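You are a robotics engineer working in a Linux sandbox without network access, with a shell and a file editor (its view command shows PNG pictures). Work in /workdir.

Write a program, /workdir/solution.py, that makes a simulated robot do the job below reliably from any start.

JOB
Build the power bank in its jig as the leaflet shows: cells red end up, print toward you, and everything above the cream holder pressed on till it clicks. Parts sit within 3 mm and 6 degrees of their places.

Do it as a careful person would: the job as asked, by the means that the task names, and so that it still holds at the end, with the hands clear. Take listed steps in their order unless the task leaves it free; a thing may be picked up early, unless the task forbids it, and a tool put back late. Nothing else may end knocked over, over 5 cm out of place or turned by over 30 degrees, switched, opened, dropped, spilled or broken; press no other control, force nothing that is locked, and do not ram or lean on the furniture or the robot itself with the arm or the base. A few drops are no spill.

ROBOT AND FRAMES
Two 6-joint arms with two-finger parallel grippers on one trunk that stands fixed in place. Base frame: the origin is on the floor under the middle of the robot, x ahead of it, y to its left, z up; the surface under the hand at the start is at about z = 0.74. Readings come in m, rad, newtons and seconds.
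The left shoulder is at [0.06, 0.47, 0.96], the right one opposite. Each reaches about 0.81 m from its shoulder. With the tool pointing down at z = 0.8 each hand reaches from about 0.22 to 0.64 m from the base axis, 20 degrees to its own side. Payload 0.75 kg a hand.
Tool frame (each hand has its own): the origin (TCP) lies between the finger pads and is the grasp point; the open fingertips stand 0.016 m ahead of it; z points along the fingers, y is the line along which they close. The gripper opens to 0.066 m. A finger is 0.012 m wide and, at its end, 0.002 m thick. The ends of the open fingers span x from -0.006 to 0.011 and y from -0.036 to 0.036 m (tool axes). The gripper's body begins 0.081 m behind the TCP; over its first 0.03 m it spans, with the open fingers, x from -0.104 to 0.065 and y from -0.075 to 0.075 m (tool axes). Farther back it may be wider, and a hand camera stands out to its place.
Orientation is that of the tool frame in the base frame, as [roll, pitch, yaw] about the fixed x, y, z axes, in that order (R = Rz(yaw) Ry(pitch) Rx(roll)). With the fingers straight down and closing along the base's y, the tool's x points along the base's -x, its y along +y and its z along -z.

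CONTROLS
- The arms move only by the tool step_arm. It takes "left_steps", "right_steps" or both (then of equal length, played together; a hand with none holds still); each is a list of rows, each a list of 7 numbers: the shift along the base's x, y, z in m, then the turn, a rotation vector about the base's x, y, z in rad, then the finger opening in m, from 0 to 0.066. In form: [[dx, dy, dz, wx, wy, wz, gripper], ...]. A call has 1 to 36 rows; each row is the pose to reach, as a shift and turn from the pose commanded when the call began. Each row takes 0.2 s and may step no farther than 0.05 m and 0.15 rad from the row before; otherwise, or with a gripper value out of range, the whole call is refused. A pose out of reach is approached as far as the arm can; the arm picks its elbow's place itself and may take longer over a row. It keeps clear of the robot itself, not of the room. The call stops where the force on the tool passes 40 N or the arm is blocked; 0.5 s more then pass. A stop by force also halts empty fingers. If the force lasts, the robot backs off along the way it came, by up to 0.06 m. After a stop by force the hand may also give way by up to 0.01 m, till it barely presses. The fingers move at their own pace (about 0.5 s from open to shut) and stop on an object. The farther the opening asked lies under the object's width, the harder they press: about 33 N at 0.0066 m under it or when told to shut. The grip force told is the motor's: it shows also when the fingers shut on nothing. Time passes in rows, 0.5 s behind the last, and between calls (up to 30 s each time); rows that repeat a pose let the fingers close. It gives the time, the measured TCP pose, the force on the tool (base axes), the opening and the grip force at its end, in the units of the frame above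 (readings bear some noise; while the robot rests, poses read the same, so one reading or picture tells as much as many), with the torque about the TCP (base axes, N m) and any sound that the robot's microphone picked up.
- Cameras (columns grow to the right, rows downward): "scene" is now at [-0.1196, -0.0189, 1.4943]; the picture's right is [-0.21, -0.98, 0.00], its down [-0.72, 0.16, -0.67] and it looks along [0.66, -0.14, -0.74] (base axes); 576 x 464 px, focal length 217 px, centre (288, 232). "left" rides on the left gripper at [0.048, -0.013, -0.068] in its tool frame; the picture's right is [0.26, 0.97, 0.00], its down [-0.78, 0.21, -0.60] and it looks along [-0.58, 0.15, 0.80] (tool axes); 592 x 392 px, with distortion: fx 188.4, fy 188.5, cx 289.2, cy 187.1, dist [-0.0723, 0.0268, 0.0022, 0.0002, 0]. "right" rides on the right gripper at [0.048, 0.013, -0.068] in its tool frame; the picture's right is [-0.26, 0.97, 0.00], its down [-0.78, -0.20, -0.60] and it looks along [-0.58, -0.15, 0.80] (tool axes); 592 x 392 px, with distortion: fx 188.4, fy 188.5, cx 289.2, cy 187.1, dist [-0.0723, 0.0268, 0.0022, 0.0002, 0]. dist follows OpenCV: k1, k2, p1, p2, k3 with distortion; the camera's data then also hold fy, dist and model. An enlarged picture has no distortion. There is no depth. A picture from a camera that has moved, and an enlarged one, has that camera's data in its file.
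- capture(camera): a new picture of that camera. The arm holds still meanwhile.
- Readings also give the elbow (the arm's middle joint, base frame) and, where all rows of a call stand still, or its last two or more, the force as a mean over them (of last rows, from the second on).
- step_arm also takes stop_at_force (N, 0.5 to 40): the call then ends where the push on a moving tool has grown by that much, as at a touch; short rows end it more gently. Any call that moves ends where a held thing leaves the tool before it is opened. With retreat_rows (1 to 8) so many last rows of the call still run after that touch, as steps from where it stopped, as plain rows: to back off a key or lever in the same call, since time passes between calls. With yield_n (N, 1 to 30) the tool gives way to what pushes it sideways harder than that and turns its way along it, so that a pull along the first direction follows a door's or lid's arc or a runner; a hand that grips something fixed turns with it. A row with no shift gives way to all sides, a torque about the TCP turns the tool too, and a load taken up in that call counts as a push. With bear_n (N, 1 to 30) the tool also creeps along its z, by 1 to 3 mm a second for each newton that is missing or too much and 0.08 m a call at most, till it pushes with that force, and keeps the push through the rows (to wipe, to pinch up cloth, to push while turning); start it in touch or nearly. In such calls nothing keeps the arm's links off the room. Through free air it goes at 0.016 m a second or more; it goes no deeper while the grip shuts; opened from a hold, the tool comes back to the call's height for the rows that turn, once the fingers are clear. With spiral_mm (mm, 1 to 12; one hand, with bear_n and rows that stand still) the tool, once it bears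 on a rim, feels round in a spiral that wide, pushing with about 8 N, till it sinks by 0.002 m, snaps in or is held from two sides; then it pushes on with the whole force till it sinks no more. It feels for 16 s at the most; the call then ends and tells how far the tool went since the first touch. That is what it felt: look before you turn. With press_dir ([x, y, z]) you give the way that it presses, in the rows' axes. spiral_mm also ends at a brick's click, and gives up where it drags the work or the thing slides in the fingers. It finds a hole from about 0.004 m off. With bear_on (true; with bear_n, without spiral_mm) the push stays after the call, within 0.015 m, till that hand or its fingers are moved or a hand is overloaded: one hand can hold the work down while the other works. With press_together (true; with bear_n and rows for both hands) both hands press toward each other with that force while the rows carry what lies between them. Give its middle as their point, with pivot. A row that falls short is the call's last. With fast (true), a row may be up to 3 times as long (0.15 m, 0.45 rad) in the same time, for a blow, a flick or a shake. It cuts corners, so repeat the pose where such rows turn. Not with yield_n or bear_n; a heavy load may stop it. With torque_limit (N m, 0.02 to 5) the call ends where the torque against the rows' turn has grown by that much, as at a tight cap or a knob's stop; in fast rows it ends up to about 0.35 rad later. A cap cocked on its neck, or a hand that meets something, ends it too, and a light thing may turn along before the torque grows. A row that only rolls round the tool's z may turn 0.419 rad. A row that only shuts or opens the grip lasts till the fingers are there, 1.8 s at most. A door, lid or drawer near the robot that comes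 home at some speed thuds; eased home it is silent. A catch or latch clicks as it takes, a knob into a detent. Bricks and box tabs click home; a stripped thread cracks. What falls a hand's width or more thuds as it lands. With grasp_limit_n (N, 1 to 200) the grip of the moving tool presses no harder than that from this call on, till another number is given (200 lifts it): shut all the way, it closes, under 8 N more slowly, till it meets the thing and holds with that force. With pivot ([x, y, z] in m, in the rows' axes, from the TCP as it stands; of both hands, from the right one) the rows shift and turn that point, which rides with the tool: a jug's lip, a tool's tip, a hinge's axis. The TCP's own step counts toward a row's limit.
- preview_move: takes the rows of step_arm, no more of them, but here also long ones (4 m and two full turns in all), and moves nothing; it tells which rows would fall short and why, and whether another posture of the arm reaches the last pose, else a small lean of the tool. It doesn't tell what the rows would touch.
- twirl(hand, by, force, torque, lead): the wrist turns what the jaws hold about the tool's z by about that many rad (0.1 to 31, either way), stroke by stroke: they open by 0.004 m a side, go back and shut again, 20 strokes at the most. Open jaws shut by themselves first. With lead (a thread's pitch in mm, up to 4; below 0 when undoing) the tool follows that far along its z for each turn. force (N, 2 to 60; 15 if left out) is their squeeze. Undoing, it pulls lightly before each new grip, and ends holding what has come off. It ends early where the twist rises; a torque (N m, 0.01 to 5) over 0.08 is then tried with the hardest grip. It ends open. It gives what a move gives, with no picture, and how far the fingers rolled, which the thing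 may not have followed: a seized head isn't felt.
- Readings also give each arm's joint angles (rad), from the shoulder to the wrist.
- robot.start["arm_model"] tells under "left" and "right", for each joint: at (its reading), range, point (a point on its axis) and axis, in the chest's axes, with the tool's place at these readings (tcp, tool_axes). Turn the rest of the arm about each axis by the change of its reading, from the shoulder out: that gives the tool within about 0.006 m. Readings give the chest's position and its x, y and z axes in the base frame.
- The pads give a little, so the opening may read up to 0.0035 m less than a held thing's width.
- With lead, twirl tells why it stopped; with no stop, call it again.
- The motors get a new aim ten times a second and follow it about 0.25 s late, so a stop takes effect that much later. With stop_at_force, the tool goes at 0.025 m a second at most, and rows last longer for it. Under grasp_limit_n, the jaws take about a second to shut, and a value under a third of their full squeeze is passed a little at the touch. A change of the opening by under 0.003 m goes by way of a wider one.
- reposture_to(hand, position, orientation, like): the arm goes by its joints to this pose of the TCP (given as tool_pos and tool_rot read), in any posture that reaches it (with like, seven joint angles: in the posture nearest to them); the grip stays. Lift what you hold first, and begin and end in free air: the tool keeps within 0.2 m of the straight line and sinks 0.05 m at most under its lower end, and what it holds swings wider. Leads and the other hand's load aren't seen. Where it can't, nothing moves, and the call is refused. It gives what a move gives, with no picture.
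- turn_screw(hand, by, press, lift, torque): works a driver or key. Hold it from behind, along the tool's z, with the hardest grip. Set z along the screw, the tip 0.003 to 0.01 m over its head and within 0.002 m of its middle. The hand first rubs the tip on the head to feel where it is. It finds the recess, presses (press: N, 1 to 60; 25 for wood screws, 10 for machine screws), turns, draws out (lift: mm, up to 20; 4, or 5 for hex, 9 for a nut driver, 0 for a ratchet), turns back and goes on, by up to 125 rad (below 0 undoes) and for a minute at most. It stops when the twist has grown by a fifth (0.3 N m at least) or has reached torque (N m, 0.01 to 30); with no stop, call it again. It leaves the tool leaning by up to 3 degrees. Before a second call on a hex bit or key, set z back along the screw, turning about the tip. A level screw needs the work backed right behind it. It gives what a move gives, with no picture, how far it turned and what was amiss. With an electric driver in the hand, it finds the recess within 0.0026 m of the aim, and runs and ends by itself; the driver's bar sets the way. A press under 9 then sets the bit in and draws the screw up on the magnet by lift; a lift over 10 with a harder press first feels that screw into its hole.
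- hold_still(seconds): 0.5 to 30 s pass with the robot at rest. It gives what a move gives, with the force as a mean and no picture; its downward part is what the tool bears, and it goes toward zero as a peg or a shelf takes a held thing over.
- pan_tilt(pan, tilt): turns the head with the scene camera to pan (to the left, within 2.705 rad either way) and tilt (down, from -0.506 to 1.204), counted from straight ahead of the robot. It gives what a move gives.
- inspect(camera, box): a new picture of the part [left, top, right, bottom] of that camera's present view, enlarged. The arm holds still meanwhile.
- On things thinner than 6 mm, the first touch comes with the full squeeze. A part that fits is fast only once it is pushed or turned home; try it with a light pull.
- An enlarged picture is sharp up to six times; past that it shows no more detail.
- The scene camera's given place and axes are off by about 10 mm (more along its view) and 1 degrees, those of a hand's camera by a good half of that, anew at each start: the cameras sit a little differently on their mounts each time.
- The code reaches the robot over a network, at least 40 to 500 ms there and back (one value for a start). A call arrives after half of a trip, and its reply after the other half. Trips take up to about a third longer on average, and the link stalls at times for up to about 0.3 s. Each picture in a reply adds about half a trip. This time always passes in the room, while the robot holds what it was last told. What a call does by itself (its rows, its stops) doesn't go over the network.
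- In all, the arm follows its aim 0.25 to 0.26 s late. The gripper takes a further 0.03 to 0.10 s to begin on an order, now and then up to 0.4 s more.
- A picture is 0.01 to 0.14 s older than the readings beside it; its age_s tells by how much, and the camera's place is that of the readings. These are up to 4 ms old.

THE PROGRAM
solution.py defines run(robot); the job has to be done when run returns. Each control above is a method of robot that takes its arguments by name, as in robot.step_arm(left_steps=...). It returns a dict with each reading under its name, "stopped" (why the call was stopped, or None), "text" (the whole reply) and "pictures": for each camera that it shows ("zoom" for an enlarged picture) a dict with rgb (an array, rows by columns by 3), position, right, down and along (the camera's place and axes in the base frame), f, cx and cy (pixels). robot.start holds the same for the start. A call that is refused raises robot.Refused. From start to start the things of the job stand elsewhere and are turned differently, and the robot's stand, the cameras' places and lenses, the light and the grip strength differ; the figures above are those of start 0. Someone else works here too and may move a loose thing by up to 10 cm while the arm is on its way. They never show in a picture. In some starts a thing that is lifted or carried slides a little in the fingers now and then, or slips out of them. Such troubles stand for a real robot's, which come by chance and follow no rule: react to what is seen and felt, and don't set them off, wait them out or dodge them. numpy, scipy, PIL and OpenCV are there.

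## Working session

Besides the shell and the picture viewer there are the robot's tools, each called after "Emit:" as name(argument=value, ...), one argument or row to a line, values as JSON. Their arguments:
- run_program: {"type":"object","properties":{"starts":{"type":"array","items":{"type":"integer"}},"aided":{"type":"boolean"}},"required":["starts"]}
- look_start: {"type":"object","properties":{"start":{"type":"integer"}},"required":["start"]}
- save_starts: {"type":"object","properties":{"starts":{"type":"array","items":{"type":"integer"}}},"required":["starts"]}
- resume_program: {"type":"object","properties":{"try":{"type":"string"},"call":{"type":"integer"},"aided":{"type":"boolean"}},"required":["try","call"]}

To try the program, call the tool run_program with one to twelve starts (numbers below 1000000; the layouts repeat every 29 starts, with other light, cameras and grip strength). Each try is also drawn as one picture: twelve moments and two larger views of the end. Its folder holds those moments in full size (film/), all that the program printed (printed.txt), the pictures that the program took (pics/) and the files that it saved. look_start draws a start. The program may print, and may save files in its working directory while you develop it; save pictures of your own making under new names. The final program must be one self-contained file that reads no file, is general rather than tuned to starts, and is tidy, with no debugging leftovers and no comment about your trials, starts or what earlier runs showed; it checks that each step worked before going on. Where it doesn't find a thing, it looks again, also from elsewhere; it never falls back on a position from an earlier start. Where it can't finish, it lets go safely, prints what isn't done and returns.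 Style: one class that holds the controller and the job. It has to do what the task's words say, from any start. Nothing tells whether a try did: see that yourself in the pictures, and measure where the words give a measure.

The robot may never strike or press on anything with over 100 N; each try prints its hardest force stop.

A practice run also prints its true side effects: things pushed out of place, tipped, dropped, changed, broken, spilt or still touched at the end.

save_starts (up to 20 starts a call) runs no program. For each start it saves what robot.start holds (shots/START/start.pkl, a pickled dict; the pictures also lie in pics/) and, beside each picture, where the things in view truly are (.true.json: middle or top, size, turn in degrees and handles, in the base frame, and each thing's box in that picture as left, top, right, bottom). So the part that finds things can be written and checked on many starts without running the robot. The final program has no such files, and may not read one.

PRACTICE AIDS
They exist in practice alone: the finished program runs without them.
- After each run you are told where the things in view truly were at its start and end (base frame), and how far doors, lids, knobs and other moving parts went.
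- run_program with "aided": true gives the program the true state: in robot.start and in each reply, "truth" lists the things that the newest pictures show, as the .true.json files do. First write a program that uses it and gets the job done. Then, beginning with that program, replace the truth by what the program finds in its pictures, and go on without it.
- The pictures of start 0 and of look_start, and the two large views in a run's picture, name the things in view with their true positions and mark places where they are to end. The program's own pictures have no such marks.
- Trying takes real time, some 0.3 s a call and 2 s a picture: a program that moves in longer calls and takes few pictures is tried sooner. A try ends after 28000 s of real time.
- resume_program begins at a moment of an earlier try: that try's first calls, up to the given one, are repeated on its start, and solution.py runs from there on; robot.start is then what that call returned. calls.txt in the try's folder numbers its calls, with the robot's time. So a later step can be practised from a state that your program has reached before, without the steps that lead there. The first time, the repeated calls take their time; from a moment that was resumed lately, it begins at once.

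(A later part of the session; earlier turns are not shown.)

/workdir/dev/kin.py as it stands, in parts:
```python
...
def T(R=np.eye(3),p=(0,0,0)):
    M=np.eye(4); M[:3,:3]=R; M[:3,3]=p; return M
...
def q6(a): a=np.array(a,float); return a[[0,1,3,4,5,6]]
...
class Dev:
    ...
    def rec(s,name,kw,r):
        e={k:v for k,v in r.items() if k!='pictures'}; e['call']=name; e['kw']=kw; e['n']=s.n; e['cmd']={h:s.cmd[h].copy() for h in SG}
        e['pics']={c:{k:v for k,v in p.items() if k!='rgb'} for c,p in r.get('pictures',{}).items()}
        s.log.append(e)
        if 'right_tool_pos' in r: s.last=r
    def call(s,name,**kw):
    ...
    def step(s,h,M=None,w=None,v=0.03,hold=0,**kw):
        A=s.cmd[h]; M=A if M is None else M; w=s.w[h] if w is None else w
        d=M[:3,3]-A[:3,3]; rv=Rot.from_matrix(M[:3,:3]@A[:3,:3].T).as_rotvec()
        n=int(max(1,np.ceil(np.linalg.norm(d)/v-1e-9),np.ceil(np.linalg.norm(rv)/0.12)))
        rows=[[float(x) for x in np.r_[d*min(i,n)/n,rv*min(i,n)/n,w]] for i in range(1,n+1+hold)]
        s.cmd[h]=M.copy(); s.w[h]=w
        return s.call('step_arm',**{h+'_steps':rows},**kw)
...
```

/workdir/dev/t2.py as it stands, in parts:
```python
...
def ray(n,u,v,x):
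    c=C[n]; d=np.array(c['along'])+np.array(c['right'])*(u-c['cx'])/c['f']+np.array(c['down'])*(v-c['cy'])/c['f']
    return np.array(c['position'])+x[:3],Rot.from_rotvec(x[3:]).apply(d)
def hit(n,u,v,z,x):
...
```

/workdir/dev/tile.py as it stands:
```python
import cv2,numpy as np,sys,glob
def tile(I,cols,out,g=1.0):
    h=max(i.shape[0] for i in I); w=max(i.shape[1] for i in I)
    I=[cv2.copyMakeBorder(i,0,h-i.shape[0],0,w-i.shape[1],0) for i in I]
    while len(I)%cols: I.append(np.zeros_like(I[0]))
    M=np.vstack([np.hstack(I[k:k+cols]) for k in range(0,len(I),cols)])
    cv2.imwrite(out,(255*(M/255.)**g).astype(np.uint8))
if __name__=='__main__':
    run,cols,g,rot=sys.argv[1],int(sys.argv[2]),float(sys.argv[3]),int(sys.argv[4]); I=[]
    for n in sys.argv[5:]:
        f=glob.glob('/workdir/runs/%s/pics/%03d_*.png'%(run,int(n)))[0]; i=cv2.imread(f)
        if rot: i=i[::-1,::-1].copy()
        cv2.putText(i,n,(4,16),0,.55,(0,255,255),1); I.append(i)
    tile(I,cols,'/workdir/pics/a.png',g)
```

```bash
cd /workdir/dev; cat > geo.py <<'EOF'
import cv2
import numpy as np
from types import SimpleNamespace as Record
from scipy.spatial import ConvexHull
from scipy.spatial.transform import Rotation

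MM = 1e-3
DEG = np.pi / 180
X, Y, Z = np.eye(3)


# ---------------------------------------------------------------- poses

def unit(v):
    v = np.asarray(v, float)
    return v / np.maximum(np.linalg.norm(v, axis=-1, keepdims=True), 1e-12)


def turn(rotvec):
    return Rotation.from_rotvec(rotvec).as_matrix()


def pose(rot=None, at=(0, 0, 0)):
    """A 4 x 4 pose from a rotation matrix and a position."""
    m = np.eye(4)
    if rot is not None:
        m[:3, :3] = rot
    m[:3, 3] = at
    return m


def inverse(m):
    out = np.zeros_like(m)
    out[..., :3, :3] = np.swapaxes(m[..., :3, :3], -1, -2)
    out[..., :3, 3] = -np.einsum("...ji,...j->...i", m[..., :3, :3], m[..., :3, 3])
    out[..., 3, 3] = 1
    return out


def carry(m, points):
    """Points given in the frame of pose m, in the frame that m is given in."""
    return np.asarray(points) @ np.swapaxes(m[..., :3, :3], -1, -2) + (m[..., None, :3, 3] if np.ndim(points) > 1 else m[..., :3, 3])


def shifted(m, by):
    out = m.copy()
    out[..., :3, 3] += by
    return out


def nudged(m, step):
    """Pose m after a shift step[:3] and a turn step[3:] about its own origin."""
    return pose(turn(step[3:]) @ m[:3, :3], m[:3, 3] + step[:3])


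def offset(a, b):
    """The step with which nudged() takes pose a to pose b."""
    return np.r_[b[:3, 3] - a[:3, 3], Rotation.from_matrix(b[:3, :3] @ a[:3, :3].T).as_rotvec()]


# ---------------------------------------------------------------- shapes
# A shape is put together from pieces, given in millimetres. Its edge samples hold a point, a
# tangent, the normals of the two faces that meet there and the radius by which the edge is rounded.
# Its solids are convex hulls.

FACES = 12
COUNT = None


def count(length, step):
    n = max(2, int(round(length / step)))
    if COUNT is not None:
        n = COUNT(n)
    return n


def samples(points, tangent, n1, n2, radius=0.0, side=0.0):
    rows = np.zeros((len(points), 14))
    rows[:, 0:3], rows[:, 3:6], rows[:, 6:9], rows[:, 9:12] = np.asarray(points) * MM, tangent, n1, n2
    rows[:, 12], rows[:, 13] = radius * MM, side
    return rows


def line(a, b, n1, n2, radius=0.0, side=0.0):
    a, b = np.array(a, float), np.array(b, float)
    length = np.linalg.norm(b - a)
    n = count(length, max(1.5, 0.35 * length ** 0.6))
    along = (np.arange(n)[:, None] + 0.5) / n
    return samples(a + along * (b - a), unit(b - a), n1, n2, radius, side)


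def ring(x, y, z, radius, axial, radial, rounding=0.0):
    n = count(2 * np.pi * radius, 1.2 + 0.15 * radius)
    angle = 2 * np.pi * (np.arange(n) + 0.5) / n
    out = np.c_[np.cos(angle), np.sin(angle), np.zeros(n)]
    return samples([x, y, z] + radius * out, np.cross(Z, out), axial * Z, radial * out if radial else axial * Z, rounding)


def solid(corners, colour, rounding=0.0):
    corners = np.array(corners, float) * MM
    planes = np.unique(ConvexHull(corners).equations.round(7), axis=0)
    planes = np.vstack([planes] + [planes[:1]] * (FACES - len(planes)))
    return Record(corners=corners, planes=planes, colour=colour, inset=(0.1 + 0.35 * rounding) * MM)


def box(x, y, z, colour, rounding=0.0):
    """A box from its spans along x, y and z; a single number is a width about 0."""
    spans = np.array([(-s / 2, s / 2) if np.isscalar(s) else s for s in (x, y, z)], float)
    edges = []
    for axis in range(3):
        i, j = (axis + 1) % 3, (axis + 2) % 3
        for si in (-1, 1):
            for sj in (-1, 1):
                ends = np.zeros((2, 3))
                ends[:, axis] = spans[axis] + [rounding, -rounding]
                ends[:, i] = spans[i, max(si, 0)] - si * rounding
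                ends[:, j] = spans[j, max(sj, 0)] - sj * rounding
                edges.append(line(*ends, si * np.eye(3)[i], sj * np.eye(3)[j], rounding))
    corners = [(a, b, c) for a in spans[0] for b in spans[1] for c in spans[2]]
    return edges + [solid(corners, colour, rounding)]


def rod(x, y, z, diameter, colour, rounding=0.0, ends=(-1, 1)):
    """An upright cylinder; ends tells which of its rims make an edge."""
    r = diameter / 2
    low, high = z[0] + rounding, z[1] - rounding
    parts = [line((x, y, low), (x, y, high), 0, 0, r, side) for side in (-1, 1)]
    parts += [ring(x, y, high if end > 0 else low, r - rounding, end, 1, rounding) for end in ends]
    angle = np.arange(10) * np.pi / 5
    return parts + [solid([(x + r * np.cos(a), y + r * np.sin(a), h) for a in angle for h in z], colour, rounding)]


def bore(x, y, z, diameter, facing=1):
    return [ring(x, y, z, diameter / 2, facing, -1)]


def disc(z, diameter):
    """The rim of a round patch of colour on a top face."""
    return [ring(0, 0, z, diameter / 2, 1, 0)]


def window(x, y, z, width, depth, facing=1):
    """The rim of a square opening or patch in a level face."""
    w, d = width / 2, depth / 2
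    return ([line((x - w, y + s * d, z), (x + w, y + s * d, z), facing * Z, -s * Y) for s in (-1, 1)]
            + [line((x + s * w, y - d, z), (x + s * w, y + d, z), facing * Z, -s * X) for s in (-1, 1)])


def shape(*pieces):
    items = [item for piece in pieces for item in piece]
    solids = [item for item in items if isinstance(item, Record)]
    planes = np.array([s.planes for s in solids]).reshape(-1, FACES, 4)
    inner = planes.copy()
    inner[..., 3] += np.array([s.inset for s in solids]).reshape(-1, 1)
    return Record(edges=np.vstack([item for item in items if not isinstance(item, Record)]), solids=solids,
                  planes=planes, inner=inner, corners=np.vstack([s.corners for s in solids]))


def placed_planes(planes, m, grow=0.0):
    normals = planes[..., :3] @ m[:3, :3].T
    return np.concatenate([normals, planes[..., 3:] - (normals @ m[:3, 3])[..., None] - grow], axis=-1)


def hidden(points, eye, planes):
    """Which points have one of these convex solids between them and the eye."""
    if not len(planes) or not len(points):
        return np.zeros(len(points), bool)
    flat = planes.reshape(-1, 4).astype(np.float32)
    near = (flat[:, :3] @ points.T.astype(np.float32) + flat[:, 3:]).reshape(len(planes), FACES, -1)
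    far = (flat[:, :3] @ eye.astype(np.float32) + flat[:, 3]).reshape(len(planes), FACES, 1)
    with np.errstate(divide="ignore", invalid="ignore"):
        cut = near / (near - far)
    enter = np.where(near > 0, np.where(far > 0, 2, cut), 0).max(1)
    leave = np.where((near <= 0) & (far > 0), cut, 1).min(1)
    return (enter < leave).any(0)


# ---------------------------------------------------------------- pictures

def picture(data):
    """A reply's picture without distortion, with its camera's pose as told and its edge strengths."""
    rgb = np.ascontiguousarray(data["rgb"], np.uint8)
    f, cx, cy = data["f"], data["cx"], data["cy"]
    if "dist" in data:
        lens = np.array([[f, 0, cx], [0, data.get("fy", f), cy], [0, 0, 1]])
        rgb = cv2.undistort(rgb, lens, np.array(data["dist"]), None, np.array([[f, 0, cx], [0, f, cy], [0, 0, 1]]))
    axes = Rotation.from_matrix(np.column_stack([data["right"], data["down"], data["along"]])).as_matrix()
    smooth = cv2.GaussianBlur(rgb.astype(np.float32), (0, 0), 0.8)
    gx, gy = cv2.Scharr(smooth, -1, 1, 0) / 32, cv2.Scharr(smooth, -1, 0, 1) / 32
    level = cv2.GaussianBlur(smooth.mean(2), (0, 0), 5)
    tensor = np.dstack([(gx * gx).mean(2), (gx * gy).mean(2), (gy * gy).mean(2), level])
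    grain = float(np.sqrt(np.median(tensor[::3, ::3, 0] + tensor[::3, ::3, 2])))
    return Record(rgb=rgb, smooth=smooth, tensor=tensor, grain=grain, f=f, centre=np.array([cx, cy]),
                  size=np.array(rgb.shape[1::-1]), pose=pose(axes, data["position"]), blockers=np.zeros((0, FACES, 4)))


def project(pic, points):
    local = (np.asarray(points) - pic.pose[:3, 3]) @ pic.pose[:3, :3]
    depth = np.maximum(local[..., 2], 1e-3)
    return pic.centre + pic.f * local[..., :2] / depth[..., None], depth


def in_view(pic, pixels, border=2):
    return ((pixels > border) & (pixels < pic.size - 1 - border)).all(-1)


def ray_to_level(pic, pixel, z):
    way = pic.pose[:3, :3] @ np.r_[(np.asarray(pixel) - pic.centre) / pic.f, 1]
    return pic.pose[:3, 3] + way * (z - pic.pose[2, 3]) / min(way[2], -1e-3)


def lookup(image, pixels):
    pixels = pixels.astype(np.float32)
    grid = pixels.reshape(len(pixels), -1, 2)
    values = cv2.remap(image, grid[..., 0], grid[..., 1], cv2.INTER_LINEAR, borderMode=cv2.BORDER_REPLICATE)
    return values.reshape(pixels.shape[:-1] + image.shape[2:])


def edge_points(body, eye):
    """Where a shape's edge samples appear from an eye in its own frame, and which of them face it."""
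    e = body.edges
    core, tangent, n1, n2, radius, side = e[:, :3], e[:, 3:6], e[:, 6:9], e[:, 9:12], e[:, 12:13], e[:, 13]
    sight = unit(eye - core)
    a, b = (n1 * sight).sum(1), (n2 * sight).sum(1)
    across = np.cross(tangent, sight)
    spread = np.linalg.norm(across, axis=1)
    across = unit(across)
    across *= np.where(side != 0, side, np.sign((across * (n1 + n2)).sum(1)))[:, None]
    rim = (side != 0) | (a * b < 0)
    out = np.where(rim[:, None], across, unit(n1 + n2))
    shown = ((side != 0) | (np.maximum(a, b) > 0.08)) & (spread > 0.2)
    return core + radius * out, out, shown, rim


def outline(body, m, pic):
    """The edge samples of a shape at pose m that the picture shows."""
    eye = carry(inverse(m), pic.pose[:3, 3])
    local, out, shown, rim = edge_points(body, eye)
    points = carry(m, local)
    pixels, depth = project(pic, points)
    index = np.flatnonzero(shown & in_view(pic, pixels) & (depth > 0.015))
    index = index[~hidden(local[index] + 0.1 * MM * out[index], eye, body.inner)]
    index = index[~hidden(points[index], pic.pose[:3, 3], pic.blockers)]
    along = unit(project(pic, carry(m, local[index] + MM * body.edges[index, 3:6]))[0] - pixels[index])
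    return Record(index=index, local=local[index], points=points[index], pixels=pixels[index], depth=depth[index],
                  normals=np.c_[-along[:, 1], along[:, 0]], rim=rim[index])


def edge_strength(pic, tensor, nx, ny):
    """The gradient along a direction, and how surely (0 to 1) that is an edge."""
    xx, xy, yy, level = np.moveaxis(tensor, -1, 0)
    along = np.maximum(nx * nx * xx + 2 * nx * ny * xy + ny * ny * yy, 0)
    clean = np.sqrt(np.maximum(along - 2.5 * np.maximum(xx + yy - along, 0), 0))
    excess = np.maximum(clean - 1.2 * pic.grain, 0)
    return np.sqrt(along), excess / (excess + 0.8 + 0.02 * level)


def edge_candidates(pic, seen, reach):
    """For each sample, the offsets along its normal at which the picture has an edge, and their weights."""
    steps = np.arange(-reach - 1, reach + 2)
    normal = seen.normals[:, None]
    spots = seen.pixels[:, None] + steps[:, None] * normal
    aside = 1.3 * normal[..., ::-1] * [1, -1]
    tensor = sum(lookup(pic.tensor, spots + s * aside) for s in (-1, 0, 1)) / 3
    slope, sure = edge_strength(pic, tensor, normal[..., 0], normal[..., 1])
    before, middle, after = slope[:, :-2], slope[:, 1:-1], slope[:, 2:]
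    peak = (middle >= before) & (middle > after) & in_view(pic, spots[:, 1:-1])
    fine = np.clip(0.5 * (after - before) / np.maximum(2 * middle - before - after, 1e-6), -0.5, 0.5)
    return steps[1:-1] + fine, np.where(peak, sure[:, 1:-1], 0)


def nearest_edges(offsets, weights, expected, width):
    score = weights ** 2 / (1 + ((offsets - expected[:, None]) / width) ** 2)
    rows, best = np.arange(len(score)), score.argmax(1)
    return offsets[rows, best], weights[rows, best]


def fit(body, start, pictures, spread, slack=3 * MM, anchor=None):
    """Refines a shape's pose until its edges lie on those of the pictures.

    spread holds the standard deviations of the anchor pose (the start, if none is given) or their
    6 x 6 information matrix; slack is how far off the start may be."""
    prior = np.diag(1 / np.square(spread)) if np.ndim(spread) == 1 else spread
    anchor = start if anchor is None else anchor
    m, information = start, prior
    for reach in (slack, slack / 2, min(slack / 4, 0.6 * MM)):
        views = []
        for pic in pictures:
            seen = outline(body, m, pic)
            if len(seen.index) >= 6:
                pixels = max(reach * pic.f / np.median(seen.depth), 1.6)
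                views.append((pic, seen, pixels, edge_candidates(pic, seen, int(min(1.5 * pixels + 2, 45)))))
        if not views:
            return Record(pose=start, match=0.0, shown=0.0, information=prior, seen=0)
        for narrow in (1.0, 0.7, 0.5, 0.4):
            information, gradient = prior.copy(), prior @ offset(m, anchor)
            agree = []
            for pic, seen, pixels, candidates in views:
                points = carry(m, seen.local)
                now, depth = project(pic, points)
                moved = ((now - seen.pixels) * seen.normals).sum(1)
                width = max(narrow * pixels, 0.8)
                found, sure = nearest_edges(*candidates, moved, width)
                miss = found - moved
                slant = ((now - pic.centre) / pic.f * seen.normals).sum(1)
                pull = np.c_[seen.normals, -slant] @ pic.pose[:3, :3].T * (pic.f / depth)[:, None]
                rows = np.c_[pull, np.cross(points - m[:3, 3], pull)]
                noise = 0.5 ** 2 + (0.12 * MM * pic.f / depth) ** 2
                weight = sure * np.where(seen.rim, 1, 0.5) / (1 + (miss / width) ** 2) ** 2
                weight /= noise * max(1, len(miss) / 60)
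                information += rows.T @ (rows * weight[:, None])
                gradient += rows.T @ (weight * miss)
                agree.append(np.minimum(2 * sure, 1) * np.exp(-0.125 * miss ** 2 / noise))
            m = nudged(m, np.linalg.solve(information, gradient))
    agree = np.concatenate(agree)
    return Record(pose=m, match=float(agree.mean()), shown=len(agree) / len(body.edges), information=information, seen=len(agree))


def edge_maps(pic, shrink):
    """Edge sureness in eight directions, at 1 / shrink of the picture's size."""
    if getattr(pic, "maps", None) is None:
        angles = np.arange(8) * np.pi / 8
        pic.maps = {1: np.array([edge_strength(pic, pic.tensor, np.float32(np.cos(a)), np.float32(np.sin(a)))[1] for a in angles])}
    if shrink not in pic.maps:
        kernel = np.ones((shrink + 1, shrink + 1), np.uint8)
        pic.maps[shrink] = np.array([cv2.blur(cv2.dilate(m, kernel), (shrink, shrink))[::shrink, ::shrink] for m in pic.maps[1]])
    return pic.maps[shrink]


def slide(body, m, pic, reach):
    """The pose within reach of m, across the line of sight, at which the most edges match, and its score."""
    seen = outline(body, m, pic)
    if len(seen.index) < 6:
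        return m, 0.0
    depth = np.median(seen.depth)
    shrink = int(np.clip(reach * pic.f / depth / 14, 2, 6))
    span = int(reach * pic.f / depth / shrink) + 1
    maps = np.pad(edge_maps(pic, shrink), ((0, 0), (span, span + 1), (span, span + 1)))
    every = slice(None, None, max(1, len(seen.index) // 150))
    col, row = np.round(seen.pixels[every] / shrink).astype(int).T
    way = np.round(np.arctan2(*seen.normals[every].T[::-1]) * 8 / np.pi).astype(int) % 8
    score = np.lib.stride_tricks.sliding_window_view(maps, (2 * span + 1,) * 2, (1, 2))[way, row, col].mean(0)
    steps = np.arange(-span, span + 1)
    score = score * (1 - 0.1 * (steps[:, None] ** 2 + steps ** 2) / span ** 2)
    j, i = np.unravel_index(score.argmax(), score.shape)
    by = pic.pose[:3, :3] @ [steps[i], steps[j], 0] * shrink * depth / pic.f
    sight = unit(seen.points.mean(0) - pic.pose[:3, 3])
    return shifted(m, by - sight * (by @ sight)), float(score[j, i])
EOF
cat > util.py <<'EOF'
import glob,json,pickle,os,cv2,numpy as np
from geo import *
import geo
from tile import tile
def loadpic(f):
    d=json.load(open(f[:-4]+'.json')); d['rgb']=cv2.imread(f)[...,::-1]; p=picture(d); p.name=f.split('runs/')[-1]; p.told=p.pose.copy(); return p
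def loadrun(run):
    """pictures of a Dev run, each with the latest readings"""
    L=pickle.load(open('/workdir/runs/%s/log.pkl'%run,'rb')); F=[f for f in sorted(glob.glob('/workdir/runs/%s/pics/*.png'%run)) if '/000_' not in f]
    out={}; last=L[0]; k=0
    for e in L[1:]:
        if 'right_tool_pos' in e: last=e
        if e['pics']:
            f=F[k]; k+=1; p=loadpic(f); p.cam=e['kw']['camera']; p.read=last; p.zoom=e['call']=='inspect'; out[int(os.path.basename(f)[:3])]=p
    return out
def draw(pic,items,k=1,g=0.75,crop=None):
    im=cv2.resize(pic.rgb[...,::-1],None,fx=k,fy=k,interpolation=cv2.INTER_CUBIC); im=(255*(im/255.)**g).astype(np.uint8); P=[]
    for n,(b,m) in enumerate(items):
        s=outline(b,m,pic); P.append(s.pixels)
        for (u,v) in (s.pixels+0.5)*k-0.5: cv2.circle(im,(int(round(u*16)),int(round(v*16))),14,[(255,0,255),(0,255,255),(0,255,0)][n%3],-1,cv2.LINE_AA,4)
    if crop:
        P=np.vstack(P)*k; c=(P.min(0)+P.max(0))/2; W,H=crop; x=int(np.clip(c[0]-W/2,0,max(im.shape[1]-W,0))); y=int(np.clip(c[1]-H/2,0,max(im.shape[0]-H,0))); im=im[y:y+H,x:x+W].copy()
    cv2.putText(im,getattr(pic,'name','')[-28:],(4,14),0,.45,(0,255,255),1)
    return im
def W(x,y,z,yaw=-90): return pose(turn(Z*yaw*DEG),(x,y,z))
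class Frozen:
    def __init__(s): s.l=[]; s.i=0
    def __call__(s,n):
        if s.i>=len(s.l): s.l.append(n)
        s.i+=1; return s.l[s.i-1]
def bundle(make,P,free,views,poses,widths=(3,2,1.2,1,1),sig=1.0,verbose=True):
    """views: list of (pic, posekey or None). Each view has its own object pose; dims in P[free] shared."""
    fz=Frozen(); P=dict(P); P0=dict(P)
    def build(P):
        fz.i=0; geo.COUNT=fz; b=make(Record(**P)); geo.COUNT=None; return b
    n=len(free)
    for wd in widths:
        b=build(P); db=[build({**P,k:P[k]+0.05}) for k in free]
        H=np.zeros((n+6*len(views),)*2); g=np.zeros(len(H)); rs=[]
        for i,pic in enumerate(views):
            m=poses[i]; s=outline(b,m,pic)
            sl=np.r_[np.arange(n),n+6*i+np.arange(6)]
            H[sl[n:],sl[n:]]+=1/np.array([.01]*3+[.1]*3)**2
            if len(s.index)<6: continue
            f,sure=nearest_edges(*edge_candidates(pic,s,int(2*wd+2)),np.zeros(len(s.index)),wd)
            slant=((s.pixels-pic.centre)/pic.f*s.normals).sum(1)
            pull=np.c_[s.normals,-slant]@pic.pose[:3,:3].T*(pic.f/s.depth)[:,None]
            eye=carry(inverse(m),pic.pose[:3,3])
            J=np.c_[np.array([((carry(m,edge_points(d,eye)[0][s.index])-s.points)*pull).sum(1)/0.05 for d in db]).T.reshape(len(f),n),pull,np.cross(s.points-m[:3,3],pull)]
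            w=sure*np.where(s.rim,1,.5)/(1+(f/wd)**2)**2/0.5**2
            H[np.ix_(sl,sl)]+=J.T@(J*w[:,None]); g[sl]+=J.T@(w*f); rs.append(np.sqrt((w*f*f).sum()/w.sum()))
        H[np.arange(n),np.arange(n)]+=1/sig**2; g[:n]+=np.array([P0[k]-P[k] for k in free])/sig**2
        x=np.linalg.solve(H,g)
        for j,k in enumerate(free): P[k]+=x[j]
        for i in range(len(views)): poses[i]=nudged(poses[i],x[n+6*i:n+6*i+6])
    sd=np.sqrt(np.diag(np.linalg.inv(H)))[:n]
    if verbose: print(' '.join('%s=%.2f(%.2f)'%(k,P[k],e) for k,e in zip(free,sd)),'rms',np.round(rs,2))
    return P
def pnp(pic,obj,pix):
    K=np.array([[pic.f,0,pic.centre[0]],[0,pic.f,pic.centre[1]],[0,0,1]])
    ok,r,t=cv2.solvePnP(np.array(obj,float)*MM,np.array(pix,float),K,None,flags=cv2.SOLVEPNP_SQPNP)
    return pic.pose@pose(turn(r.ravel()),t.ravel())
EOF
cat > m1.py <<'EOF'
from util import *
R=loadrun('007_start0')
print([(k,p.cam) for k,p in R.items() if not p.zoom])
def base(p):
    return shape(box(124,76,(0,p.fl),'k'),box(p.bw,p.bd,(p.fl,p.top),'k',0.3),*[bore(p.pitch*(i-1.5),s*p.row,p.top,p.hole) for i in range(4) for s in(-1,1)],
      *[rod(s*p.px,0,(p.top,p.ph),p.pd,'k',0,(1,))+rod(s*p.px,0,(p.ph,p.ph2),p.pd2,'k',p.pd2/2-.2,(1,)) for s in(-1,1)],
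      *[box(sorted((s*p.j0,s*p.j1)),p.jl,(0,p.jh),'s',.2) for s in(-1,1)],*[box(sorted((a*p.k0,a*p.k1)),sorted((s*p.l0,s*p.l1)),(0,p.jh),'s',.2) for s in(-1,1) for a in(-1,1)])
P=dict(fl=3,bw=118,bd=70,top=22,pitch=26,row=22,hole=19.5,px=51,ph=58,pd=8,ph2=70,pd2=5,j0=63,j1=69,jl=80,jh=4,k0=31,k1=63,l0=39,l1=45)
holes=[(26*(i-1.5),s*22,22) for s in(1,-1) for i in range(4)]
def un(pts,ox): return [(591-(u-ox),391-v) for u,v in pts]
V=[R[5],R[10],R[15]]
ps=[pnp(R[5],holes,un([(183,302),(194,228),(205,160),(214,97),(293,323),(299,243),(305,171),(310,105)],0)),
    pnp(R[10],holes,un([(714,168),(767,131),(816,97),(861,64),(735,245),(797,197),(855,152),(908,111)],592)),
    pnp(R[15],holes,un([(1568,236),(1538,255),(1499,280),(1451,313),(1546,141),(1516,149),(1478,161),(1432,174)],1184))]
for m in ps: print(m[:3,3].round(3),Rotation.from_matrix(m[:3,:3]).as_euler('xyz',True).round(1))
tile([draw(v,[(base(Record(**P)),m)]) for v,m in zip(V,ps)],3,'../pics/a.png')
pickle.dump(ps,open('base_ps.pkl','wb'))
EOF
python3 m1.py
```

```text
[(4, 'right'), (9, 'right'), (14, 'right'), (18, 'right'), (23, 'right'), (27, 'right'), (32, 'right'), (36, 'right'), (41, 'right'), (46, 'right'), (50, 'right'), (55, 'right'), (59, 'right'), (64, 'right'), (70, 'left'), (75, 'left'), (79, 'left'), (84, 'left'), (88, 'left'), (93, 'left'), (97, 'left'), (102, 'left')]
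[ 0.626 -0.066  0.749] [  1.5  -1.8 -89.3]
[ 0.623 -0.055  0.758] [  2.2  -0.8 -88.1]
[ 0.617 -0.065  0.743] [  1.4  -2.1 -88.7]
```

View /workdir/pics/a.png

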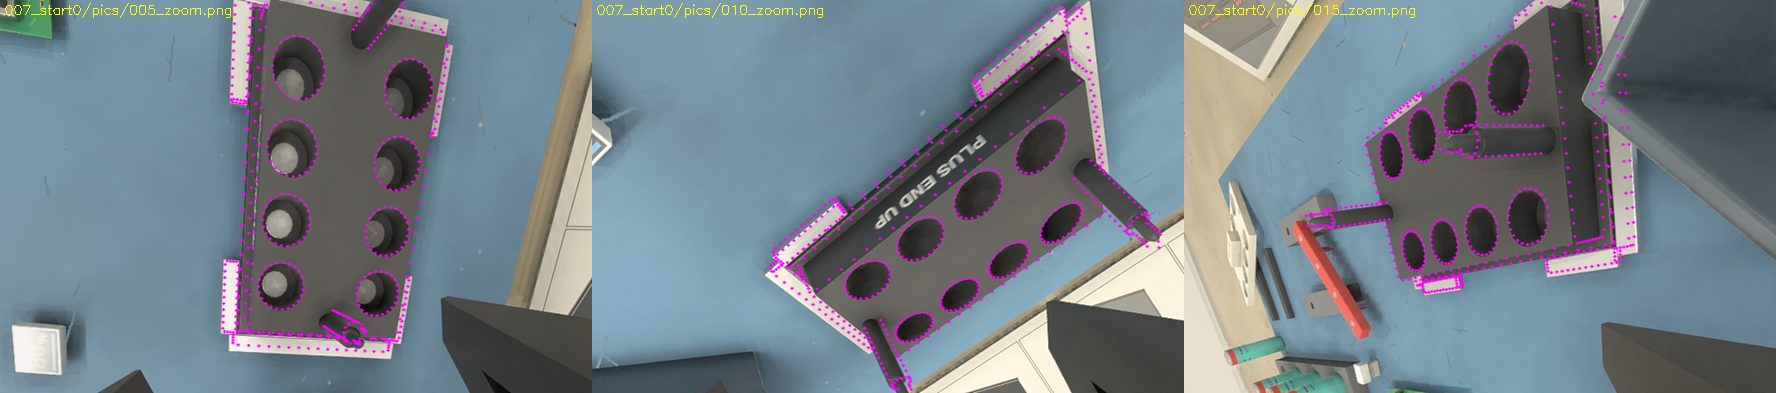

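```bash
cd /workdir/dev; cat > m1.py <<'EOF'
from util import *
R=loadrun('007_start0')
def base(p):
    return shape(box(p.fw,p.fd,(0,p.fl),'k'),box(p.bw,p.bd,(p.fl,p.top),'k',0.1),*[bore(p.pitch*(i-1.5),s*p.row,p.top,p.hole) for i in range(4) for s in(-1,1)],
      *[rod(s*p.px,0,(p.top,p.ph),p.pd,'k',0,(1,))+rod(s*p.px,0,(p.ph,p.ph2),p.pd2,'k',p.pd2/2-.2,(1,)) for s in(-1,1)],
      *[box(sorted((s*p.j0,s*p.j1)),p.jl,(0,p.jh),'s',.1) for s in(-1,1)],*[box(sorted((a*p.k0,a*p.k1)),sorted((s*p.l0,s*p.l1)),(0,p.jh),'s',.1) for s in(-1,1) for a in(-1,1)])
P=dict(fw=124,fd=76,fl=4,bw=116,bd=68,top=22,pitch=26,row=22,hole=19.5,px=52,ph=58,pd=7.5,ph2=70,pd2=4.5,j0=65,j1=71,jl=82,jh=4,k0=31,k1=63,l0=40,l1=46)
V=[R[5],R[10],R[15]]; ps=pickle.load(open('base_ps.pkl','rb'))
b=base(Record(**P))
for f,y in [('003_start0/pics/010',-.065),('004_start1/pics/005',-.065),('004_start2/pics/005',-.065),('004_start9/pics/005',.035),('004_start4/pics/005',-.065)]:
    p=loadpic('../runs/%s_zoom.png'%f); m,s=slide(b,W(.62,y,.748),p,.04); r=fit(b,m,[p],[.01]*3+[.03]*3); print(s,r.match); V.append(p); ps.append(r.pose)
for k in (80,103):
    p=R[k]; m,s=slide(b,W(.62,-.065,.748),p,.03); r=fit(b,m,[p],[.01]*3+[.05]*3); print(s,r.match); V.append(p); ps.append(r.pose)
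P=bundle(base,P,[k for k in P if k not in('pitch',)],V,ps,widths=(4,3,3,2,2,1.2,1,1),sig=2)
tile([draw(V[i],[(base(Record(**P)),ps[i])],k=1.5,g=.6) for i in (0,1,2,8)],2,'../pics/a.png')
EOF
python3 m1.py
```

```text
0.7877899091136497 0.6378633418853114
0.8572619681888156 0.6852643561869605
0.7878080544587238 0.6823655801552092
0.6241238049697131 0.727941022644697
0.825046143690745 0.6940110169037376
0.7394143704838223 0.6378705900865131
0.7795451880665496 0.7074089377770222
fw=127.28(0.08) fd=77.66(0.09) fl=0.55(0.05) bw=115.90(0.07) bd=67.78(0.06) top=18.77(0.04) row=21.99(0.02) hole=19.08(0.02) px=52.48(0.03) ph=52.70(0.09) pd=7.56(0.03) ph2=65.70(0.22) pd2=4.53(0.05) j0=63.65(0.04) j1=71.96(0.04) jl=83.91(0.09) jh=0.16(0.04) k0=30.08(0.04) k1=63.61(0.05) l0=38.86(0.04) l1=45.95(0.03) rms [0.3  0.23 0.25 0.26 0.22 0.24 0.22 0.24 0.24 0.24]
```

View /workdir/pics/a.png

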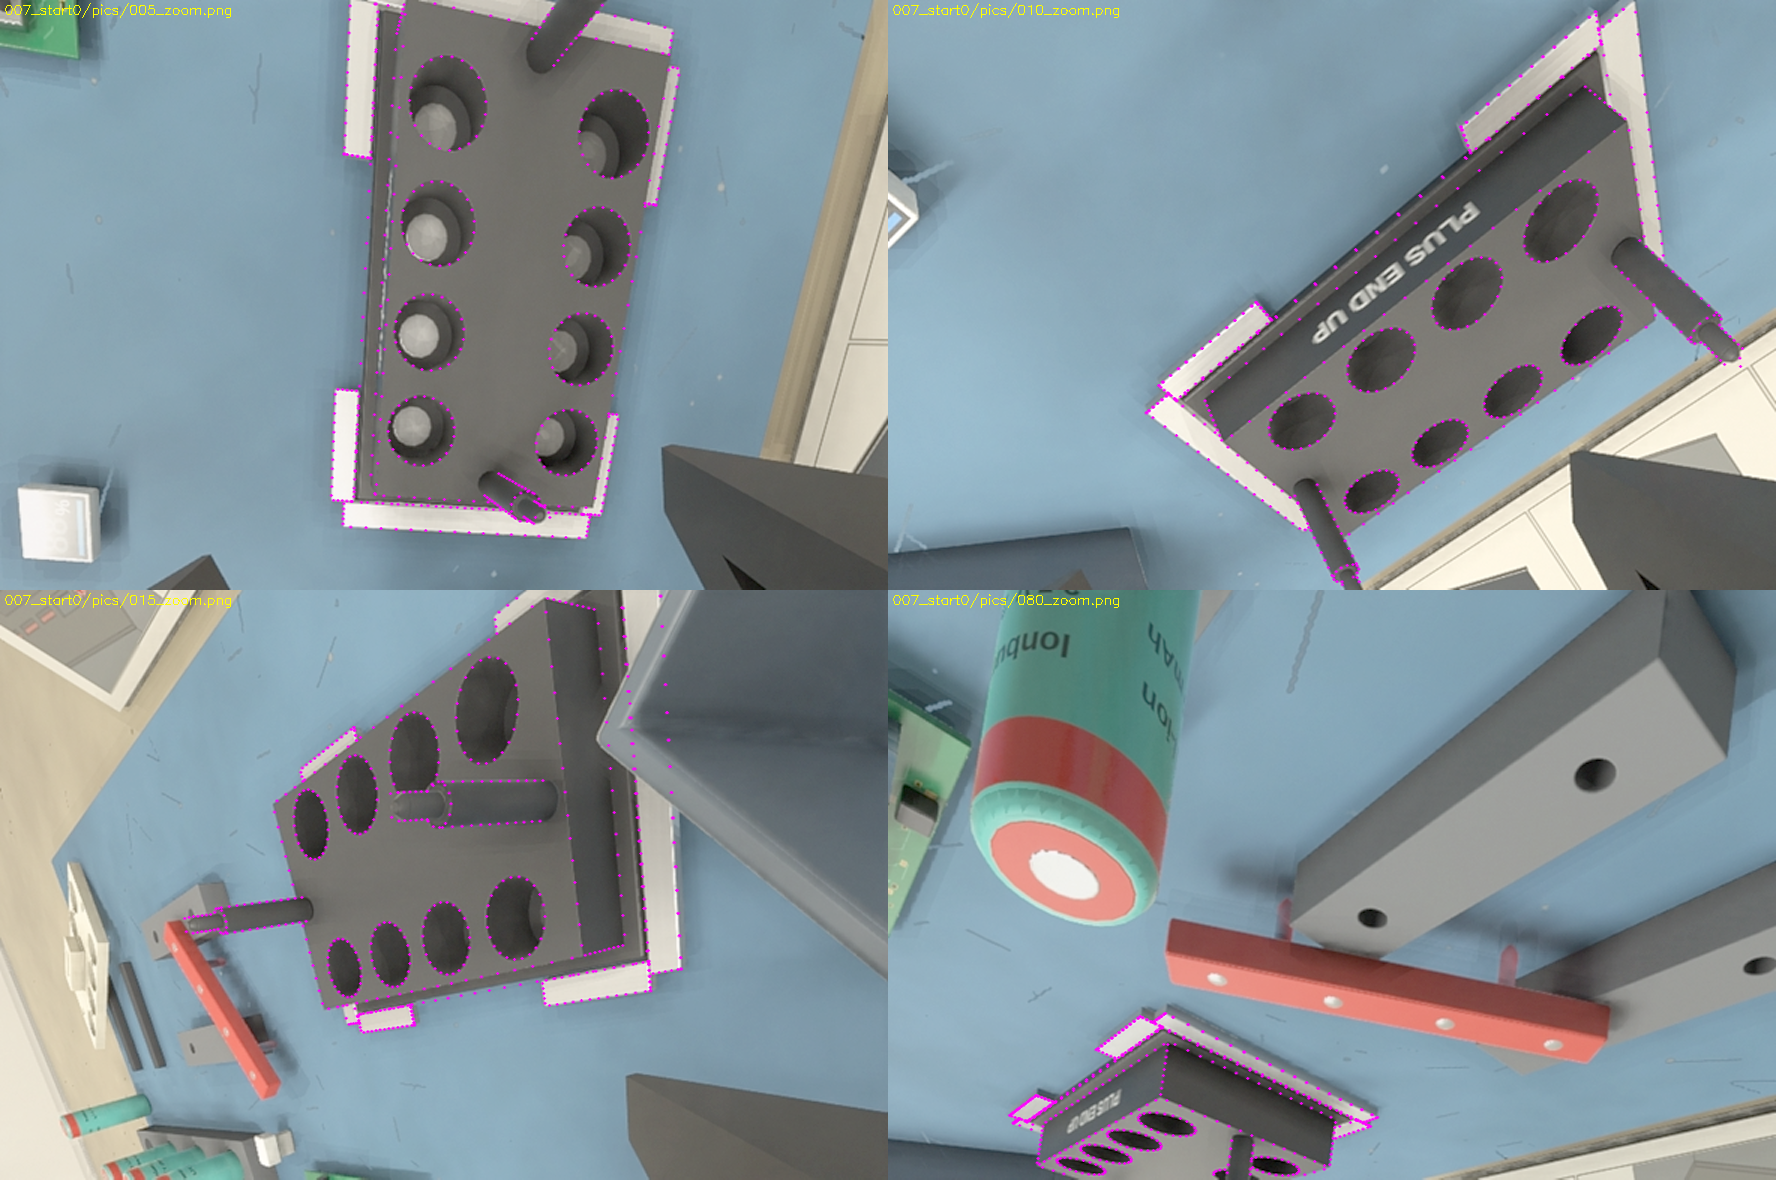

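```bash
cd /workdir/dev; cat > m2.py <<'EOF'
from util import *
R=loadrun('007_start0')
def c(x,w): return (x-w/2,x+w/2)
def station(p):
    return shape(box(116,68,(p.fl,p.top),'k',0.1),*[bore(26*(i-1.5),s*22,p.top,19.05) for i in range(4) for s in(-1,1)],
      *[rod(s*52.5,0,(p.top,p.top+34),7.6,'k',0,(1,)) for s in(-1,1)],
      *[box(sorted((s*63.6,s*72)),84,(p.jh-.3,p.jh),'s',.1) for s in(-1,1)],*[box(sorted((a*30,a*63.6)),sorted((s*38.9,s*46)),(p.jh-.3,p.jh),'s',.1) for s in(-1,1) for a in(-1,1)],
      box((p.mx0,p.mx1),(p.my0,p.my1),(-8,-.1),'b',1.0),
      *[box(c(p.rx,p.rl),c(y,p.rw),(0,p.rh),'g',.3) for y in(p.ry0,p.ry1)],
      *[box(c(p.nx,p.nl),c(y,p.nw),(0,p.nh),'g',.3)+bore(p.nx-p.np,y,p.nh,p.nd)+bore(p.nx+p.np,y,p.nh,p.nd) for y in(p.ny0,p.ny1)],
      box(c(p.bx,p.bl),c(p.by,p.bw),(0,p.bh),'g',.3),window(p.bx,p.by,p.bh,p.bsl,p.bsw),
      box(c(p.dx,p.dl),c(p.by,p.dw),(0,p.dh),'g',.3),window(p.dx,p.by,p.dh,p.dsl,p.dsw),
      *[box(c(x,p.pl),c(p.py,p.pw),(0,p.ph),'g',.3)+window(x,p.py,p.ph,p.psl,p.psw) for x in(p.px-p.pp,p.px,p.px+p.pp)],
      *[box(c(p.hx+s*p.hp,p.hw),c(p.hy,p.hl),(0,p.hh),'k',.3) for s in(-1,1)])
P=dict(fl=3.4,top=22,jh=3.4,mx0=-400,mx1=400,my0=-213,my1=107,rx=-282,rl=200,rw=28,rh=14,ry0=-107,ry1=-172,nx=-191,nl=85,nw=19,nh=14,ny0=23,ny1=-37,np=26,nd=5,bx=-70,bl=80,by=-157,bw=20,bh=12,bsl=26,bsw=6,dx=45,dl=32,dw=20,dh=12,dsl=14,dsw=5,px=160,pp=45,py=-167,pl=28,pw=18,ph=12,psl=13,psw=5,hx=-335,hp=26,hw=6,hy=-12,hl=70,hh=6)
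b=station(Record(**P)); V=[];ps=[]
from kin import *
def fingers(h,M,w):
    return np.array([placed_planes(solid([(x,s*(w*500+y),z) for x,y,z in [(-7,0,17),(9,0,17),(-7,3,17),(9,3,17),(-30,2,-55),(33,2,-55),(-30,26,-45),(33,26,-45)]],'k').planes,M,0.006) for s in(-1,1)])
import geo
for k,p in R.items():
    M=pose(p.read,p.cam); p.blockers=fingers(p.cam,M,.066)
    m,s=slide(b,W(.62,-.065,.748),p,.03); r=fit(b,m,[p],[.01]*3+[.05]*3,slack=.008);r=fit(b,r.pose,[p],[.01]*3+[.05]*3)
    if r.match>.35 and r.seen>60: V.append(p); ps.append(r.pose)
    print(k,round(r.match,2),r.seen,end='; ')
P=bundle(station,P,list(P),V,ps,widths=(4,3,3,2,2,1.2,1,1),sig=2)
b=station(Record(**P)); pickle.dump(P,open('station_P.pkl','wb'))
for p,m in zip(V,ps):
    if p.zoom: continue
    true=W(.62,-.065,.748)@inverse(m)@p.pose; o=offset(p.pose,true)
    print(p.name[-13:-4],q6(p.read[p.cam+'_joint angles']).round(2),(o[:3]*1e3).round(1),(o[3:]/DEG).round(2))
I=[draw(p,[(b,m)],k=1.5) for p,m in zip(V,ps) if p.name[-13:-4].strip('/') in('018_right','093_left','028_zoom','019_zoom')]
tile(I,2,'../pics/a.png')
EOF
sed -i 's/^from kin import \*/from kin import q6,pose as rpose/; s/M=pose(p.read/M=rpose(p.read/' m2.py; time python3 m2.py
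```

```text
4 0.71 711; 5 0.83 506; 9 0.75 668; 10 0.9 515; 14 0.59 1202; 15 0.45 939; 18 0.5 896; 19 0.56 209; 23 0.35 1181; 24 0.34 192; 27 0.38 780; 28 0.73 255; 32 0.52 1202; 33 0.44 240; 36 0.55 200; 37 0.31 33; 41 0.56 224; 42 0.52 59; 46 0.59 84; 47 0.26 95; 50 0.42 377; 51 0.52 277; 55 0.61 248; 56 0.53 171; 59 0.59 312; 60 0.0 0; 64 0.44 324; 65 0.0 0; 70 0.42 111; 71 0.49 76; 75 0.47 254; 76 0.42 201; 79 0.49 777; 80 0.67 499; 84 0.4 282; 85 0.63 8; 88 0.46 548; 89 0.22 235; 93 0.48 261; 94 0.42 259; 97 0.38 711; 98 0.44 33; 102 0.65 434; 103 0.48 320; fl=3.79(0.08) top=21.82(0.07) jh=3.22(0.07) mx0=-401.69(0.25) mx1=401.13(0.48) my0=-214.58(0.12) my1=104.38(0.12) rx=-283.54(0.17) rl=197.12(0.22) rw=32.06(0.08) rh=15.74(0.07) ry0=-109.40(0.10) ry1=-174.28(0.12) nx=-190.43(0.09) nl=84.00(0.10) nw=20.09(0.05) nh=13.87(0.05) ny0=20.24(0.08) ny1=-39.77(0.07) np=26.09(0.05) nd=6.00(0.07) bx=-70.22(0.08) bl=80.31(0.10) by=-159.68(0.08) bw=25.14(0.10) bh=10.13(0.05) bsl=25.25(0.18) bsw=5.60(0.10) dx=45.05(0.08) dl=31.96(0.11) dw=25.92(0.07) dh=10.10(0.05) dsl=13.97(0.31) dsw=5.22(0.13) px=160.90(0.14) pp=45.27(0.05) py=-169.64(0.09) pl=26.00(0.04) pw=19.81(0.04) ph=12.01(0.03) psl=13.42(0.06) psw=5.58(0.04) hx=-336.44(0.20) hp=26.39(0.06) hw=7.38(0.07) hy=-14.10(0.15) hl=69.64(0.15) hh=7.01(0.08) rms [0.27 0.31 0.28 0.21 0.29 0.5  0.32 0.32 0.59 0.6  0.31 0.38 0.38 0.19
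 0.22 0.2  0.54 0.28 0.28 0.24 0.22 0.39 0.37 0.44 0.58 0.33 0.36 0.2
 0.58 0.35 0.4  0.47 0.49 0.29 0.5 ]
004_right [0.55 0.92 0.74 0.16 1.18 1.68] [ 1.8 -3.1  0.6] [ 1.39  2.35 -0.63]
009_right [ 0.78  0.69  1.27 -0.46  0.76  1.37] [ 1.8 -6.5 -2.8] [ 0.89  2.43 -1.86]
014_right [0.39 0.65 1.51 1.07 0.65 2.79] [ 5.6 -6.4 -0.8] [ 2.41  1.85 -1.11]
018_right [ 1.1   0.8   1.21 -0.85  0.91  1.55] [ 3.3 -7.9 -3.3] [ 0.14  2.33 -2.36]
023_right [ 0.79  0.32  2.21 -2.34  0.34  2.6 ] [  6.5 -19.3  -1.1] [ 1.31  0.13 -0.7 ]
027_right [ 1.01  0.26  2.31 -1.61  0.68  2.35] [  1.2 -21.3  -7.9] [ 0.11 -1.39  0.49]
032_right [ 1.34  0.74  1.39 -1.1   0.92  1.78] [ 5.1 -8.6 -3.8] [-0.35  1.72 -2.81]
036_right [0.33 0.24 1.99 0.09 0.95 0.6 ] [-2.1 -2.9  1.4] [ 1.76  1.82 -1.95]
041_right [ 0.31  0.88  1.04  0.2   1.97 -2.82] [-0.3 -5.8 -1.9] [ 2.36  2.39 -1.32]
046_right [ 0.93  0.71  1.5  -0.64  1.66  2.47] [ 0.9 -8.9 -3.5] [-0.08  2.31 -3.36]
050_right [0.37 0.52 1.36 0.07 1.04 2.48] [-15.2  -4.9   4.4] [ 1.31 -1.96 -1.23]
055_right [ 0.8   0.56  1.46 -0.81  1.1   2.49] [ 3.3 -8.8 -3.4] [ 0.62  2.08 -2.4 ]
059_right [0.23 0.43 1.67 0.04 0.81 2.52] [ 3.3 -7.9 -2.4] [ 2.24  2.02 -1.94]
064_right [-0.12  0.34  2.03 -1.97 -0.66  1.28] [ 3.2 -2.4 -7.6] [ 2.11 -1.18 -2.92]
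/070_left [0.16 1.04 0.55 0.15 1.5  1.09] [-5.5  0.6  2.4] [-1.27 -1.56  0.17]
/075_left [ 0.13  0.46  1.91 -1.49 -0.28  1.  ] [-8.3 -3.6  7.2] [-0.35 -0.05 -0.02]
/079_left [ 0.44  0.58  1.68 -1.77 -0.38  1.31] [-11.6   1.6   0.9] [-2.12  0.68 -0.03]
/084_left [0.64 0.36 1.79 0.18 0.95 1.28] [ -9.8 -11.6  -5.3] [-0.13 -2.39  0.94]
/088_left [ 1.3   0.25  2.22 -1.16  0.87  1.98] [-14.8  -2.1   0.5] [-1.14  2.7   0.54]
/093_left [0.45 0.26 1.73 0.15 0.98 2.  ] [-0.5  0.8  6.7] [-2.51 -0.66  0.87]
/097_left [ 0.95  0.6   1.57 -0.9   0.72  1.55] [-11.1  -1.1  -1. ] [-2.17  0.73 -0.55]
/102_left [ 0.84  0.74  0.93 -0.62  0.72  1.54] [-8.1 -1.8  5. ] [-1.89  0.51 -0.78]
real	0m15.818s
user	0m25.394s
sys	0m0.710s
```

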